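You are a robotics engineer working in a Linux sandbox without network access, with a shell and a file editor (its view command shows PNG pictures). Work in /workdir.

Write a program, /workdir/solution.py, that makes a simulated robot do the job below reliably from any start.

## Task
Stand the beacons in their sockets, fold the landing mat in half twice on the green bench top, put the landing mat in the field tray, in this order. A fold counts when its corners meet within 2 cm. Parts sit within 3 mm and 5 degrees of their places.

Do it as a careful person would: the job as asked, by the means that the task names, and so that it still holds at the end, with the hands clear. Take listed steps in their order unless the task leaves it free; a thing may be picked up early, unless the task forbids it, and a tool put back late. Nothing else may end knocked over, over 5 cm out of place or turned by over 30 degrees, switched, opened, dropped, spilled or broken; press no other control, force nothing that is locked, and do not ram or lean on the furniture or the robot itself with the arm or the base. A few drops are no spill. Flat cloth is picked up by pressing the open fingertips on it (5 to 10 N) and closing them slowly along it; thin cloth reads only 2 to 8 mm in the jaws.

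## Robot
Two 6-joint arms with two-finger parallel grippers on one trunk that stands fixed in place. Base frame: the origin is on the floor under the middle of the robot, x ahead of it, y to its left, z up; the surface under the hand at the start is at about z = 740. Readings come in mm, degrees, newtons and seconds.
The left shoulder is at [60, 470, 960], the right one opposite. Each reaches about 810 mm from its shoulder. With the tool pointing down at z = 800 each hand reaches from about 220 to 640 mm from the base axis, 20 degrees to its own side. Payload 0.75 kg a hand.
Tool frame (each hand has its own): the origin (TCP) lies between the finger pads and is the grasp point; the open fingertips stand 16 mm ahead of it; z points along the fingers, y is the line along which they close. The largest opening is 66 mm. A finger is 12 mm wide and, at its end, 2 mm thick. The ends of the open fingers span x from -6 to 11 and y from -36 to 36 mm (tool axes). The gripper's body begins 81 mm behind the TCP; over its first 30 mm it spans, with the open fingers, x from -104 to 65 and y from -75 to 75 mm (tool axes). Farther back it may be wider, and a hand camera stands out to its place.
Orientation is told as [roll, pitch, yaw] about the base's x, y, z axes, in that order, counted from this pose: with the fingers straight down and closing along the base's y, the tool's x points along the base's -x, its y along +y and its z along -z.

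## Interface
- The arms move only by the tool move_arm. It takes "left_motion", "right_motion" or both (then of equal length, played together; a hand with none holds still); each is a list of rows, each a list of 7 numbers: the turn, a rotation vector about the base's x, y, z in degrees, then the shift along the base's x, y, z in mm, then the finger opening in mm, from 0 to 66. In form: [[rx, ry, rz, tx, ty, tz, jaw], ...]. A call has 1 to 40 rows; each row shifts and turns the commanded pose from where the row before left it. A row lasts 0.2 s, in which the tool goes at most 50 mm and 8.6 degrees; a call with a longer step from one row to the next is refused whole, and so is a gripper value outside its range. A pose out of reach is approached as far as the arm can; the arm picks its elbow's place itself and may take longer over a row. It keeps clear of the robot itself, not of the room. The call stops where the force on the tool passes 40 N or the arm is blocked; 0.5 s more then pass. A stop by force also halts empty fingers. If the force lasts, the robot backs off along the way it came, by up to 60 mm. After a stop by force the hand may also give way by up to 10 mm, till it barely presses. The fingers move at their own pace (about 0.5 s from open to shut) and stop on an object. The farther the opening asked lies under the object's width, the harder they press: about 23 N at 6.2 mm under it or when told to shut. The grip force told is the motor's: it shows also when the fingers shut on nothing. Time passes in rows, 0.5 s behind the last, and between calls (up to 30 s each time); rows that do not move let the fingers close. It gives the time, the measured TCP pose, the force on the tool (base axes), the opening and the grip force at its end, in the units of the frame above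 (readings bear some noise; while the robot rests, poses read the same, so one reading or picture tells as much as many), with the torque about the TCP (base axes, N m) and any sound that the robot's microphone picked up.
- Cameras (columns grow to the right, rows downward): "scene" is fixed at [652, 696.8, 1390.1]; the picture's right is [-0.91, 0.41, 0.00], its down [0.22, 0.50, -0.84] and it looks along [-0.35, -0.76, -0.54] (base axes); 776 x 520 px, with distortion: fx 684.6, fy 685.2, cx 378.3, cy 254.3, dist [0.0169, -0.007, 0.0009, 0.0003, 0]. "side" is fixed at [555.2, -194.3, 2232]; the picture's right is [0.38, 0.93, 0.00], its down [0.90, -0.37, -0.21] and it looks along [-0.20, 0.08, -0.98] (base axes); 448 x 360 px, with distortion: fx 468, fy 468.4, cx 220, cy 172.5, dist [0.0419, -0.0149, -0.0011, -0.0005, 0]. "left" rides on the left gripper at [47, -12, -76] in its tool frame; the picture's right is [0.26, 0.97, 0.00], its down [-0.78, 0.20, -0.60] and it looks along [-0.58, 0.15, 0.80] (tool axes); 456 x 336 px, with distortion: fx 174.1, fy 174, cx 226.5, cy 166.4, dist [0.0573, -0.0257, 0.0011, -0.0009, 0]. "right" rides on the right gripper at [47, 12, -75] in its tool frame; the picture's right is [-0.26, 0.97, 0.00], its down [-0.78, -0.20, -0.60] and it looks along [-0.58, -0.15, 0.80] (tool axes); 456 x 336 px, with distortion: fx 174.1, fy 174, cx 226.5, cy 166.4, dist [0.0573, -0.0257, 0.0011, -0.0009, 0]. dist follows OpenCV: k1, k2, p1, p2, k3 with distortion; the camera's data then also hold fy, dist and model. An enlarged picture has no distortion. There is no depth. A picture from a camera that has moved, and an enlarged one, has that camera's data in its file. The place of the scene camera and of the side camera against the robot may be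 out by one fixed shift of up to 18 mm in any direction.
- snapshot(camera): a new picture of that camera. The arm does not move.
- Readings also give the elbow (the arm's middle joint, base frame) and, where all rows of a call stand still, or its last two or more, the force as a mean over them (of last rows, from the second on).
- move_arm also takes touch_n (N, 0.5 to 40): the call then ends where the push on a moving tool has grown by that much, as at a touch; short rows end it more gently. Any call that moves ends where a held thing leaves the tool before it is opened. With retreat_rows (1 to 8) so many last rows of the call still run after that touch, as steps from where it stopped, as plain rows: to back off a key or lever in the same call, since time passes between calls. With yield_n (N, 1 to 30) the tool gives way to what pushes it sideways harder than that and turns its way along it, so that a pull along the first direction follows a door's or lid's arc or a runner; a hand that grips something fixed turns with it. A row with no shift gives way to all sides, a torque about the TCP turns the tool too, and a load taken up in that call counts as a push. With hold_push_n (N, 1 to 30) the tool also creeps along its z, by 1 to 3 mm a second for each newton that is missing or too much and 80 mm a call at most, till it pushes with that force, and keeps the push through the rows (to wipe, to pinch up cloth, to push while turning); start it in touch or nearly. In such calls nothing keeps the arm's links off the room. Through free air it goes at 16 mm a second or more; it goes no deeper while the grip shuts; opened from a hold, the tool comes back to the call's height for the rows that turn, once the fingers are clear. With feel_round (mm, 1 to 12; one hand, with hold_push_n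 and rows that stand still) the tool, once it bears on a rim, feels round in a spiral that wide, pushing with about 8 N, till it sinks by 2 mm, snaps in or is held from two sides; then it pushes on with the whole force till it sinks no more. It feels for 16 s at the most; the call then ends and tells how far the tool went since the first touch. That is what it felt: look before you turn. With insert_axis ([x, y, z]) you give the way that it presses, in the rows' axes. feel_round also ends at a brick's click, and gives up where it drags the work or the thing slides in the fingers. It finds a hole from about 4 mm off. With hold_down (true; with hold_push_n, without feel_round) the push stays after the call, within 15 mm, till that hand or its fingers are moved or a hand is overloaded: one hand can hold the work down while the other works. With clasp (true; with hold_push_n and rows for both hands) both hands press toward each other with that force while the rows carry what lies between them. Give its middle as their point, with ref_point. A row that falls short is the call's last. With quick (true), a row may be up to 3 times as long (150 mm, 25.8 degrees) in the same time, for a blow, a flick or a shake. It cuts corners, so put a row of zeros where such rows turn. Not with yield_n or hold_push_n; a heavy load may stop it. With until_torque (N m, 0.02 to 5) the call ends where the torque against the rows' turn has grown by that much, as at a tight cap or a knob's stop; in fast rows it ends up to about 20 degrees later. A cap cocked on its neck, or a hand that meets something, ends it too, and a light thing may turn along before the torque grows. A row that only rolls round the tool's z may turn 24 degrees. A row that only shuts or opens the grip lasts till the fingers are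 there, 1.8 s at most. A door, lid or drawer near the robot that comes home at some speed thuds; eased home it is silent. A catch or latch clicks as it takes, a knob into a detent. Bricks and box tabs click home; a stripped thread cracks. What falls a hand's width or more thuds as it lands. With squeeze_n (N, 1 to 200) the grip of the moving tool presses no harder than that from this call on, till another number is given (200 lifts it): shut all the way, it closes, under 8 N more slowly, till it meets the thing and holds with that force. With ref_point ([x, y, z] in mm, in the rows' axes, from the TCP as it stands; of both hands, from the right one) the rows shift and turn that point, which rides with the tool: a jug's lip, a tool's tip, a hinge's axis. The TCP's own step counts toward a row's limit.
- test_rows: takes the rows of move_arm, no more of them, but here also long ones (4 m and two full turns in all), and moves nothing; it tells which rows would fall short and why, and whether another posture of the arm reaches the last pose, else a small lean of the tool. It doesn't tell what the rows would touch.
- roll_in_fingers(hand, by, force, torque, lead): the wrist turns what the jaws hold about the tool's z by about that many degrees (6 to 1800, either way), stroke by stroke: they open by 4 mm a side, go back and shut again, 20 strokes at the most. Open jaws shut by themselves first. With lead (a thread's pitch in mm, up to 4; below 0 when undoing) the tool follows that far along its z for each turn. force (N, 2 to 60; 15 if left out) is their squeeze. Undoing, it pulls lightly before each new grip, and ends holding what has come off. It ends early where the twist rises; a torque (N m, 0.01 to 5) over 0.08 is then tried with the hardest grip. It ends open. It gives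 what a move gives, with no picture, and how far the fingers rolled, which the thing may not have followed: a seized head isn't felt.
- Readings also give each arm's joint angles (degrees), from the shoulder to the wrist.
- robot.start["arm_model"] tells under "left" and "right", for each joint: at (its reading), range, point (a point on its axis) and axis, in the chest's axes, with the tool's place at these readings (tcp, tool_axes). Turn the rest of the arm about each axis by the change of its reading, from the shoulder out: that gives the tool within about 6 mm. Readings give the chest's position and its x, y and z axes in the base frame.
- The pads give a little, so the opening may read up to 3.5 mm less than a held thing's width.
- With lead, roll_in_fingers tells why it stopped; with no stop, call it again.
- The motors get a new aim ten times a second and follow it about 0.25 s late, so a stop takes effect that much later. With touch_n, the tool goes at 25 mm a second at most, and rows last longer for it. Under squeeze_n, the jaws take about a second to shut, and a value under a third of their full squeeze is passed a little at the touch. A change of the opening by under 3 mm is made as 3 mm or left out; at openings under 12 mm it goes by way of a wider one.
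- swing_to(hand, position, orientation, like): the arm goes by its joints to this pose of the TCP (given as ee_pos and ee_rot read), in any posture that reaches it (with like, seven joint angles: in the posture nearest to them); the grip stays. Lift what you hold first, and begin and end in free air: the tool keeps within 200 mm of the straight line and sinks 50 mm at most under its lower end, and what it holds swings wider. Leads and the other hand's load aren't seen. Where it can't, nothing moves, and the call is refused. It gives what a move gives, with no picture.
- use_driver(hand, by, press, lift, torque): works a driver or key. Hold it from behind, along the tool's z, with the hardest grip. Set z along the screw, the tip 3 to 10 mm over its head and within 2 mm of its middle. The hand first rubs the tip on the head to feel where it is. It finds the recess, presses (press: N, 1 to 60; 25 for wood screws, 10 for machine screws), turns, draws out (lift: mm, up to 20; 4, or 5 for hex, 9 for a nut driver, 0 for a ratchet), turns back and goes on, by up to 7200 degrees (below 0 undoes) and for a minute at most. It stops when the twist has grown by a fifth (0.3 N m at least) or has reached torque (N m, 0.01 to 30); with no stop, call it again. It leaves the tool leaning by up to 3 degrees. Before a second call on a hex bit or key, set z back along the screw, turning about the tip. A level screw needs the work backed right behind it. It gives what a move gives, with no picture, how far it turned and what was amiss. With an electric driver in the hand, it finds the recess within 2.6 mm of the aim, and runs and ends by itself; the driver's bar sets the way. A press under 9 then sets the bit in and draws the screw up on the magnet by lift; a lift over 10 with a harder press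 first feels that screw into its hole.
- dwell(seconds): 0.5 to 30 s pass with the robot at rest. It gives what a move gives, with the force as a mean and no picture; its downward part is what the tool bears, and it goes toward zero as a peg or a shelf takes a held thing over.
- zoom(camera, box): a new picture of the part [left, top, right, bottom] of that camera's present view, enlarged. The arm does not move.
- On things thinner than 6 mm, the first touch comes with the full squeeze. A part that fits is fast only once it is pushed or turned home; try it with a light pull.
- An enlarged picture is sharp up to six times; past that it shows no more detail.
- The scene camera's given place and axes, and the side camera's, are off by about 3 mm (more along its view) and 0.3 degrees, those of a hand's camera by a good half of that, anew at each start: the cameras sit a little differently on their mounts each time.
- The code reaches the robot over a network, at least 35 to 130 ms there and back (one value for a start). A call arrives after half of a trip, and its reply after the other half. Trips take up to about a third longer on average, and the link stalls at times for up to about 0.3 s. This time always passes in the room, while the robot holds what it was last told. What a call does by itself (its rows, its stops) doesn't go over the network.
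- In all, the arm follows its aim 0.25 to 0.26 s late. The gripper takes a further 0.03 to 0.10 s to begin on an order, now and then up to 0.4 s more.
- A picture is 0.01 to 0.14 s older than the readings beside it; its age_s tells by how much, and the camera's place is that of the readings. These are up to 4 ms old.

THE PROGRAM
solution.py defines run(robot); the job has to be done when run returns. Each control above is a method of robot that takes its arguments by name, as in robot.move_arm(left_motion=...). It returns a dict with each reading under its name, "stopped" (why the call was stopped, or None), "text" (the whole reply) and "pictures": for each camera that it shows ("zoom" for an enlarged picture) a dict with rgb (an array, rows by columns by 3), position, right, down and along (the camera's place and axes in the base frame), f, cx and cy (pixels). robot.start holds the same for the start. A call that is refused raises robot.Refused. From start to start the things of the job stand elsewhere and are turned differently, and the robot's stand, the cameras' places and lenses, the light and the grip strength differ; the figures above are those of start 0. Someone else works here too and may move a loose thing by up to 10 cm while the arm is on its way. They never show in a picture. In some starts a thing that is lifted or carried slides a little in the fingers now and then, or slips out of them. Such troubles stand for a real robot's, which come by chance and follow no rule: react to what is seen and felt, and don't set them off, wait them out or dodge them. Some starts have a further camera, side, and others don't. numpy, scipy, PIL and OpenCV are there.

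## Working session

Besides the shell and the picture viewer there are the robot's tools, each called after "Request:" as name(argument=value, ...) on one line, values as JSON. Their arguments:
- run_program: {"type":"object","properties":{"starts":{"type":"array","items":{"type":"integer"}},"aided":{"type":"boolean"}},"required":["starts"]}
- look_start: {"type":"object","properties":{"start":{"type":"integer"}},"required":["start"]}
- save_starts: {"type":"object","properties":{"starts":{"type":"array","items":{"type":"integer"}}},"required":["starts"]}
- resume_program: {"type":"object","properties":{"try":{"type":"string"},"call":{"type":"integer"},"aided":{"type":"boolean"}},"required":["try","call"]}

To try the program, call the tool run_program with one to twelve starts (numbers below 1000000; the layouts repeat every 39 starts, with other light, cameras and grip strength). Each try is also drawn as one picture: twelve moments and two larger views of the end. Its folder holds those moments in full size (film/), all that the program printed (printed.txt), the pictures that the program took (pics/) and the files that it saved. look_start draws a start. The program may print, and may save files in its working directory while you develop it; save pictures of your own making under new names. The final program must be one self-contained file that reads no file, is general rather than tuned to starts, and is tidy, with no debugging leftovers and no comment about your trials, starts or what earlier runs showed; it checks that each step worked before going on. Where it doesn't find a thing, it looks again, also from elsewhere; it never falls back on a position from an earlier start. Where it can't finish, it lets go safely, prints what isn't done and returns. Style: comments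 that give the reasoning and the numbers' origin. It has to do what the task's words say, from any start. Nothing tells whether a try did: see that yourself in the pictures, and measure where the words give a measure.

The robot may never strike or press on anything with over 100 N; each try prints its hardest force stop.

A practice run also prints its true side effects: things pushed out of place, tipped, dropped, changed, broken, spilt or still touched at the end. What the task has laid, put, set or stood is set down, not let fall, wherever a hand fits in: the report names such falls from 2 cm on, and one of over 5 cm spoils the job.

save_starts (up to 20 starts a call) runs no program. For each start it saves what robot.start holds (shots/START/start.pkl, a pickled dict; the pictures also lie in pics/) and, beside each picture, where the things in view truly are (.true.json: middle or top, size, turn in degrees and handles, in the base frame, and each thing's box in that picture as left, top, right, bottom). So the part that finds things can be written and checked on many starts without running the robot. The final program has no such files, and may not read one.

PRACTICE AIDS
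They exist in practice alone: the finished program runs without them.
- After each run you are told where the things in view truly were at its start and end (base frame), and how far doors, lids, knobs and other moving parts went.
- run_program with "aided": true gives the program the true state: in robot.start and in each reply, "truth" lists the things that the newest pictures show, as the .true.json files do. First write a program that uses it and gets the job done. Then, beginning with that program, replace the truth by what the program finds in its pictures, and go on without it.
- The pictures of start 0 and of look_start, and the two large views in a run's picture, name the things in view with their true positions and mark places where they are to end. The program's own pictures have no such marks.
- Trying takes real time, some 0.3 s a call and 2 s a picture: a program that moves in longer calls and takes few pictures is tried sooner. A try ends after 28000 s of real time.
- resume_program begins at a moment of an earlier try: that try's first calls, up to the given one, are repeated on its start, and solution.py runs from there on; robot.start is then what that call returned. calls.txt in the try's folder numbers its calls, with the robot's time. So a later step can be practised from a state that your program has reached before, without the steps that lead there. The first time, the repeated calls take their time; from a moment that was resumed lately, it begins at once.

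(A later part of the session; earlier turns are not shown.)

```bash
cd /workdir && cat src/40_beacons.py && sed -n '/^class Tray/,/^def /p' src/22_kit.py && cat dev/mock.py && cat build.py
```

```text
# ---------------------------------------------------------------- step 1: the beacons

BEACON_JAWS = 58.0     # 11 mm to spare each side, yet clear of a neighbour 70 mm away
SLIDE = 16.0           # a beacon that slides in the fingers catches again this much lower, by its round top
LOW_CARRY = TRAY_RIM + SLIDE + 3            # a carried foot clears the tray and the mat's ridge ...
HIGH_CARRY = BENCH + BEACON_HEIGHT + 22     # ... or also the standing beacons
RIGHTING_LEAN = -32.0  # a fallen beacon is taken at this lean and stands a quarter turn later: at
                       # both ends the hand's body clears the bench by 15 mm or more
DOWN = [0.0, 0.0, -1.0]


def distance_to_leg(point, a, b):
    share = np.clip((point - a) @ (b - a) / max((b - a) @ (b - a), 1e-9), 0, 1)
    return norm(point - a - share * (b - a))


class Beacons:
    """Takes the beacons to their sockets with the right hand, which alone reaches the tray."""

    def __init__(self, rig, room):
        self.rig, self.room = rig, room
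        self.grip = np.zeros(3)     # the held beacon's foot in tool axes
        self.lean = 0.0             # the hand's lean with that beacon upright
        self.width = 0.0            # the opening that goes with that grip
        self.unseen_slide = False
        self.others = []

    def free_sockets(self):
        return [socket for socket in self.room.tray.sockets
                if all(norm((foot - socket)[:2]) > 8 for foot in self.room.beacons)]

    def loose(self):
        return [foot for foot in self.room.beacons
                if all(norm((foot - socket)[:2]) > 8 for socket in self.room.tray.sockets)]

    def run(self):
        rig, room = self.rig, self.room
        for _ in range(14):
            room.look_at_beacons()
            if not self.free_sockets():
                return
            if not self.loose():
                raise Trouble("a beacon was not found")
            try:
                fallen = self.take(min(self.loose(), key=lambda p: norm(p[:2] - room.tray.origin)))
                if fallen:
                    self.pick_up(*fallen)
                elif self.lean > 20 or not self.seat():
                    self.set_aside()
            except Trouble as trouble:
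                print("Trying again:", trouble)
                say("TROUBLE", trouble)  #DEV
            self.let_go()
            rig.park(["right"])
            room.look_at_tray()
        raise Trouble("the beacons would not go into their sockets")

    def grasp_for(self, foot):
        """The most upright grasp within reach whose fingers keep clear of the other things."""
        def cost(heading, lean):
            pose = Pose(foot + GRIP_HEIGHT * UP, tool_axes(heading, lean))
            fingers = foot[:2] + np.outer([-42, -32, 32, 42], left_of(way(heading)))
            gap = min([norm(fingers - other[:2]).min() - BEACON_RADIUS for other in self.others] + [30.0])
            return (2 * abs(lean) + 0.1 * abs(heading) + 3 * (30 - gap) + 50 * self.room.tray.covers(fingers, 4).any()
                    + 50 * max(0, 20 - reach_to_spare("right", pose)) + 50 * max(0, 12 - stand_clearance(pose)))
        return min(itertools.product(range(-60, 91, 15), range(-30, 46, 5)), key=lambda c: cost(*c))

    def take(self, foot):
        """Come down in stages and look at each: the beacon may be moved while the hand is on its
        way. If it turns out to have fallen over, tell how it lies instead of taking it."""
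        rig, room = self.rig, self.room
        self.others = [other for other in room.beacons if other is not foot]
        heights, stage = (130.0, 50.0, 0.0), 0
        for _ in range(12):
            if stage == 0:
                heading, self.lean = self.grasp_for(foot)
                say('TAKE', rnd(foot), heading, self.lean)  #DEV
            goal = Pose(foot + (GRIP_HEIGHT + heights[stage]) * UP, tool_axes(heading, self.lean))
            if rig.go({"right": goal}, step=(48.0, 25.0, 12.0)[stage], jaws={"right": BEACON_JAWS}):
                raise Trouble("the hand met something on its way to a beacon")
            if stage:
                rig.settle({"right": goal}, within=(3.0, 2.0)[stage - 1], degrees=1.0, tries=2)
            view, _ = rig.hand_view("right", room.marks)
            fallen = stage == 0 and find_lying(view, foot, room.tray)
            if fallen:
                return fallen
            before = foot
            fits = (fit_dome(view, guess, 3.0) for guess in [before] + find_domes(view))
            foot = next((fit for fit in fits if fit is not None and norm(fit - before) < 130
                         and all(norm(fit - other) > 25 for other in self.others)), None)
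            if foot is None:
                raise Trouble("the beacon is no longer where it stood")
            off = rig.pose("right").R.T @ (foot + GRIP_HEIGHT * UP - rig.pose("right").p)
            if norm(foot - before) > (25, 10, 10)[stage]:
                rig.go({"right": rig.pose("right").shifted(max(heights[1] - heights[stage], 0) * UP)})
                stage = 0
            elif stage < 2:
                stage += 1
            elif (np.abs(off) < [3, 4, 3]).all():
                break
        else:
            raise Trouble("the hand did not come to rest round the beacon")
        self.shut_on(foot)
        return None

    def shut_on(self, foot):
        self.rig.play({"right": [(np.zeros(3), np.zeros(3), jaw) for jaw in (48, 42, 37, 25)]})
        pose = self.rig.pose("right")
        self.grip, self.width, self.unseen_slide = pose.R.T @ (foot - pose.p), self.rig.opening("right"), False
        self.check_hold()

    def pick_up(self, point, axis):
        """Stand a fallen beacon on the bench. If it lies awkwardly for that, only lay it down
        again where the next attempt will find it handy."""
        rig, room = self.rig, self.room
        spot = room.free_spot(room.tray.middle + [0, 200])
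        off = wrap(heading_of(axis) - heading_of(point - SHOULDER["right"]))
        pose = Pose(point, tool_axes(heading_of(axis), RIGHTING_LEAN))
        handy = abs(off) < 115 and reach_to_spare("right", pose) > 15 and stand_clearance(pose) > 10
        say('FALLEN', rnd(point), rnd(axis, 2), handy)  #DEV
        lean = RIGHTING_LEAN if handy else 0.0
        reverse = 180 * (not handy and abs(off) > 90)      # keeps the wrist off its end stop
        for height, step in ((70, 40.0), (35, 15.0), (3, 10.0)):
            goal = Pose(point + height * UP, reaching("right", point, tool_axes(heading_of(axis) + reverse, lean)).R)
            if rig.go({"right": goal}, step=step, jaws={"right": BEACON_JAWS - 6}):
                break
            if height == 70:    # it may have rolled on
                point, axis = find_lying(rig.hand_view("right", room.marks)[0], point, room.tray) or (point, axis)
            else:
                rig.settle({"right": goal}, within=3.0, degrees=2.0, tries=2)
        self.shut_on(point - GRIP_HEIGHT * at_height(axis, 0))
        rig.lift(["right"], 85)
        self.check_hold()
        if handy:
            self.lean = 90 + RIGHTING_LEAN
            rig.go({"right": self.holding_at(at_height(spot, HIGH_CARRY))}, step=30.0)
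            rig.go({"right": self.holding_at(spot + 14 * UP)}, step=12.0)
        else:
            R = tool_axes(heading_of(spot - SHOULDER["right"]) + 80 - reverse)
            rig.follow({"right": [Pose(at_height(spot, z), R) for z in (HIGH_CARRY + 25, BENCH + 34)]}, step=20.0)
        self.check_hold()
        self.press_down(14)

    def check_hold(self):
        """The opening is steady to 0.3 mm; it narrows by 2 mm when the beacon slides."""
        opening = self.rig.opening("right")
        if not -5 < opening - 2 * DOME_RADIUS < 2.5:      # wider, the tray's wall is caught too
            raise Trouble("the beacon is not in the fingers")
        if opening < self.width - 1.2:
            self.grip = self.grip + SLIDE * tool_axes(0, self.lean).T @ DOWN
            self.width, self.unseen_slide = opening, True
            say('  SLID', opening)  #DEV

    def held_foot(self):
        pose = self.rig.pose("right")
        return pose.p + pose.R @ self.grip

    def holding_at(self, foot):
        """The pose that has the held beacon upright with its foot there."""
        R = tool_axes(heading_of(self.room.tray.ahead), self.lean)
        return Pose(foot - R @ self.grip, R)

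    def carry(self, *places):
        """Lift and carry over the places, as low as what stands on the way allows."""
        stops = [self.held_foot()[:2]] + [place[:2] for place in places]
        crowded = any(distance_to_leg(other[:2], a, b) < 65 for other in self.others for a, b in zip(stops, stops[1:]))
        z = HIGH_CARRY if crowded else LOW_CARRY
        for _ in range(3):      # the soft joints lag behind a lift
            if self.held_foot()[2] < z - 6:
                self.rig.go({"right": self.rig.pose("right").shifted((z - self.held_foot()[2]) * UP)}, step=20.0)
        self.check_hold()
        self.rig.follow({"right": [self.holding_at(at_height(place, z)) for place in places]}, step=30.0)
        self.check_hold()

    def look_at_load(self):
        """Find the held beacon anew (it may slide in the fingers); also tell whether the sockets
        are where they were."""
        self.check_hold()
        marks = self.room.marks
        view, fit = self.rig.hand_view("right", marks, self.held_foot() + BEACON)
        view.masks[AMBER] |= view.masks[YELLOW]      # the dome's rim mirrors the green bench
        fits = (fit_dome(view, self.held_foot() + off * UP, 3.0) for off in (0, -7, 7))
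        foot = next((foot for foot in fits if foot is not None), None)
        if foot is not None:
            pose = self.rig.pose("right")
            self.grip, self.unseen_slide = pose.R.T @ (foot - pose.p), False
        say('  grip', rnd(self.grip, 1))  #DEV
        return fit is not None and fit.met[marks[:, 6] == YELLOW].sum() >= 15

    def seat(self):
        """Stand the held beacon in the farthest free socket; tells whether it went in."""
        rig, room = self.rig, self.room
        for _ in range(3):
            socket = self.free_sockets()[0]
            say('SEAT', rnd(socket, 1))  #DEV
            self.carry(socket[:2] + 75 * room.tray.ahead, socket)
            if self.look_at_load():
                break
            rig.park(["right"])
            room.look_at_tray()
            room.look_at_beacons()
        else:
            return False
        aim = socket[:2]
        for attempt in range(4):
            if self.unseen_slide or (attempt and self.grip[2] > GRIP_HEIGHT + 7):      # held by its top, it pivots
                return False
            rig.settle({"right": self.holding_at(at_height(aim, TRAY_RIM + 18))}, within=3.0, degrees=1.0, tries=2)
            self.sink_to(aim)
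            if self.held_foot()[2] > SOCKET_TOP - 2:      # on the rim
                self.look_at_load()
                aim = aim - 0.5 * np.clip((self.held_foot() - socket)[:2], -3, 3)
                say('  RIM', rnd(self.held_foot() - socket, 1))  #DEV
                if attempt < 2:
                    continue
                self.press_down(12, feel_round=3)
            for _ in range(2):
                if self.held_foot()[2] > TRAY_FLOOR + 2:
                    self.press_down(10)
            self.look_at_load()
            say('  SEATED?', rnd(self.held_foot() - socket, 1))  #DEV
            if self.held_foot()[2] < TRAY_FLOOR + 5:
                return True
        return False

    def sink_to(self, aim):
        """The bore leaves 1 mm all round, but whenever the wrist reverses, its friction tilts the
        hand by a degree, 4 mm at the foot. So the hand only ever sinks, and steers as it does."""
        free = None
        for height in (17, 12, 8, 5, 2.5, -4, -9):
            if height in (12, 5, 2.5):
                self.look_at_load()
            foot = self.held_foot()
            drop = np.clip(foot[2] - SOCKET_TOP - height, 1.5, 12 if height > 0 else 6.5)
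            sideways = np.clip(aim - foot[:2], -0.8 * drop, 0.8 * drop) * (height > -9)
            self.rig.play({"right": [(np.zeros(3), at_height(sideways, -drop), self.rig.jaw["right"])]})
            say('   foot', rnd(self.held_foot() - at_height(aim, SOCKET_TOP), 1))  #DEV
            force = self.rig.readings["right_force"][2]
            free = force if free is None else free
            if force > free + 14:      # more than the joints' friction: it bears on the ring
                break

    def press_down(self, rows, **options):
        self.rig.hold_still(["right"], rows, hold_push_n=7, insert_axis=DOWN, **options)

    def set_aside(self):
        """Stand the held beacon on the bench near the tray, to take it again with a fresh, upright grip."""
        spot = self.room.free_spot(self.room.tray.middle + [0, 200])
        self.carry(spot)
        self.rig.go({"right": self.holding_at(spot + 10 * UP)}, step=12.0)
        self.press_down(14)

    def let_go(self):
        rig = self.rig
        rig.play({"right": [(np.zeros(3), np.zeros(3), jaw) for jaw in (42, BEACON_JAWS)]})
        rig.go({"right": rig.pose("right").shifted(80 * UP)}, step=25.0)
class Tray(NamedTuple):
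    """The middle socket's place and the level direction from it into the tray."""
    origin: np.ndarray
    ahead: np.ndarray

    @property
    def sockets(self):
        return [at_height(self.origin + k * SOCKET_PITCH * left_of(self.ahead), TRAY_FLOOR) for k in (-1, 0, 1)]

    @property
    def middle(self):
        return self.origin + SOCKETS_TO_MIDDLE * self.ahead

    def covers(self, xy, margin=0.0):
        d = np.asarray(xy)[..., :2] - self.middle
        along, across, half = d @ self.ahead, d @ left_of(self.ahead), TRAY_INSIDE / 2 + TRAY_WALL + margin
        return (np.abs(across) < half) & (along < half) & (along > -half - 54)

    def walls(self):
        half = TRAY_INSIDE / 2
        return [np.array([at_height(self.middle + far * out + along * left_of(out), z) for far in (half, half + TRAY_WALL)
                          for along in (-half, half) for z in (BENCH, TRAY_RIM)])
                for out in (self.ahead, -self.ahead, left_of(self.ahead), -left_of(self.ahead))]

    def marks(self):
        """The rings' outer and inner walls, and the three outer walls that stand on the bench."""
        rows = [[*(socket[:2] + radius * out), TRAY_FLOOR, SOCKET_TOP, *(sense * out), YELLOW]
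                for socket in self.sockets for radius, sense in ((SOCKET_OUTSIDE, 1), (SOCKET_BORE, -1))
                for out in circle(20)]
        rows += [[*(self.middle + (TRAY_INSIDE / 2 + TRAY_WALL) * out + along * left_of(out)), BENCH, TRAY_RIM, *-out, GREEN]
                 for out in (self.ahead, left_of(self.ahead), -left_of(self.ahead)) for along in range(-110, 111, 11)]
        return np.array(rows)


def find_tray(view, low, high):
"""Dry run of the cloth code on an ideal robot with drawn pictures: catches typos only."""
import sys, os, pickle, numpy as np
os.makedirs('/tmp/mock', exist_ok=True); os.chdir('/tmp/mock'); os.system('rm -f *')
exec(open('/workdir/solution.py').read())
st = pickle.load(open('/workdir/shots/1/start.pkl', 'rb'))
SH = dict(flat=[(301, 219), (331, -110), (660, -80), (630, 250)], strip=[(318, 92), (318, -243), (473, -243), (473, 92)], drag=[(318, 172), (318, -45), (473, -45), (473, 172)], packet=[(318, 100), (318, -65), (473, -65), (473, 100)])
class Fake:
    class Refused(Exception): pass
    def __init__(s):
        s.start = dict(st); s.r = {k: v for k, v in st.items() if k != 'pictures'}; s.shape = 'flat'; s.start['truth'] = s.truth(); s.tq = 0
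        s.cam = {}
        for h in SIDES:
            p, R = s.pose(h); c = st['pictures'][h]
            s.cam[h] = R.T @ (np.array(c['position']) - p), np.array([c[k] for k in ('right', 'down', 'along')]) @ R
    def truth(s):
        q = SH[s.shape]; q = q if s.shape == 'flat' else [q[0], q[1], q[1], q[0]] if s.shape in ('strip', 'drag') else [q[1]] * 4
        return [dict(name='landing mat', own_corners=[[*p, 740] for p in q], top_z=750, lies_open=.5)]
    def pose(s, h): return np.array(s.r[h + '_ee_pos'], float), Rotation.from_euler('xyz', s.r[h + '_ee_rot'], degrees=True).as_matrix() @ FINGERS_DOWN
    def move_arm(s, left_motion=None, right_motion=None, **o):
        assert left_motion is None or right_motion is None or len(left_motion) == len(right_motion)
        for h, rows in zip(SIDES, (left_motion, right_motion)):
            if rows is None: continue
            assert 1 <= len(rows) <= 40; p, R = s.pose(h)
            for r in rows:
                assert norm(r[:3]) <= 8.6 and norm(r[3:6]) <= 50 and 0 <= r[6] <= 66, r
                p = p + r[3:6]; R = turn(r[:3]) @ R
            if 'hold_push_n' in o: p[2] = 740 - 16 * R[2, 2]
            w = np.array(rows[0][:3]); s.r[h + '_torque'] = list(-0.4 * unit(w) * (R[:, 2] @ np.cross(unit(w), UP) < 0))
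            s.r[h + '_ee_pos'] = list(p); s.r[h + '_ee_rot'] = list(Rotation.from_matrix(R @ FINGERS_DOWN).as_euler('xyz', degrees=True))
            s.r[h + '_opening'] = max(rows[-1][6], 1.7); s.r[h + '_finger_force'] = 16; n = len(rows)
        s.r['clock'] += 0.2 * n + 0.5
        if left_motion and right_motion and s.r['left_opening'] < 2:
            if s.shape == 'flat' and s.r['left_ee_pos'][2] > 1000: s.shape = 'strip'
        y = s.r['left_ee_pos'][1]
        if s.shape == 'strip' and s.r['right_opening'] < 2 and s.r['right_ee_pos'][1] > 140: s.shape = 'drag'
        if s.shape == 'drag' and s.r['right_opening'] > 5: s.shape = 'packet'
        return dict(s.r, stopped=None, text='')
    def dwell(s, seconds): return dict(s.r, stopped=None, text='')
    def draw(s, c):
        v = View(c); w, h = v.size; u, t = np.meshgrid(np.arange(w * 1.), np.arange(h * 1.)); P = v.on_plane(np.c_[u.ravel(), t.ravel()])[:, :2]
        q = np.array(SH[s.shape], float); d = np.min([(P - a) @ left_of(unit(b - a)) for a, b in zip(q, np.roll(q, -1, 0))], 0)
        im = np.where((d > 8)[:, None], [230, 105, 50], np.where((d > 0)[:, None], [60, 60, 62], np.where((P[:, 1] < 530)[:, None], [90, 125, 108], [120, 110, 100])))
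        return dict(c, rgb=im.reshape(h, w, 3).astype(np.uint8))
    def snapshot(s, camera):
        c = dict(st['pictures'][camera])
        if camera in SIDES:
            p, R = s.pose(camera); c['position'] = p + R @ s.cam[camera][0]; c['right'], c['down'], c['along'] = s.cam[camera][1] @ R.T
        return dict(pictures={camera: s.draw(c)}, truth=s.truth())
    def zoom(s, camera, box):
        c = dict(st['pictures'][camera]); k = c['rgb'].shape[1] / (box[2] - box[0]); c.update(f=c['f'] * k, fy=c['f'] * k, cx=(c['cx'] - box[0]) * k, cy=(c['cy'] - box[1]) * k, dist=[0] * 5)
        return dict(pictures={'zoom': s.draw(c)}, truth=s.truth())
def survey(self): self.rig.park(); self.rig.fixed_view(self.main); self.tray = Tray(np.array([273., -445]), way(0))
Room.survey = survey; Room.look_at_tray = lambda self: None; Beacons.run = lambda self: None; Beacons.check = lambda self: None
if 'STARTS' in globals():
    for n in map(int, sys.argv[1:] or [0]):
        which = lambda robot: STARTS[n]; run(Fake())
else: run(Fake())
#!/usr/bin/env python3
"""build.py [final] [extra files]: joins src/ into solution.py"""
import sys, glob, re
final = 'final' in sys.argv
extra = [a for a in sys.argv[1:] if a.endswith('.py')]
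out = ''
for f in sorted(glob.glob('/workdir/src/*.py')):
    if final and '_dev' in f: continue
    out += open(f).read()
for f in extra: out += '\n\n' + open(f).read()
if final: out = ''.join(l for l in out.splitlines(True) if '#DEV' not in l)
dest = '/workdir/dev/lib.py' if 'lib' in sys.argv else '/workdir/solution.py'
open(dest, 'w').write(out); compile(out, dest, 'exec'); print(dest, len(out.splitlines()), 'lines')
```

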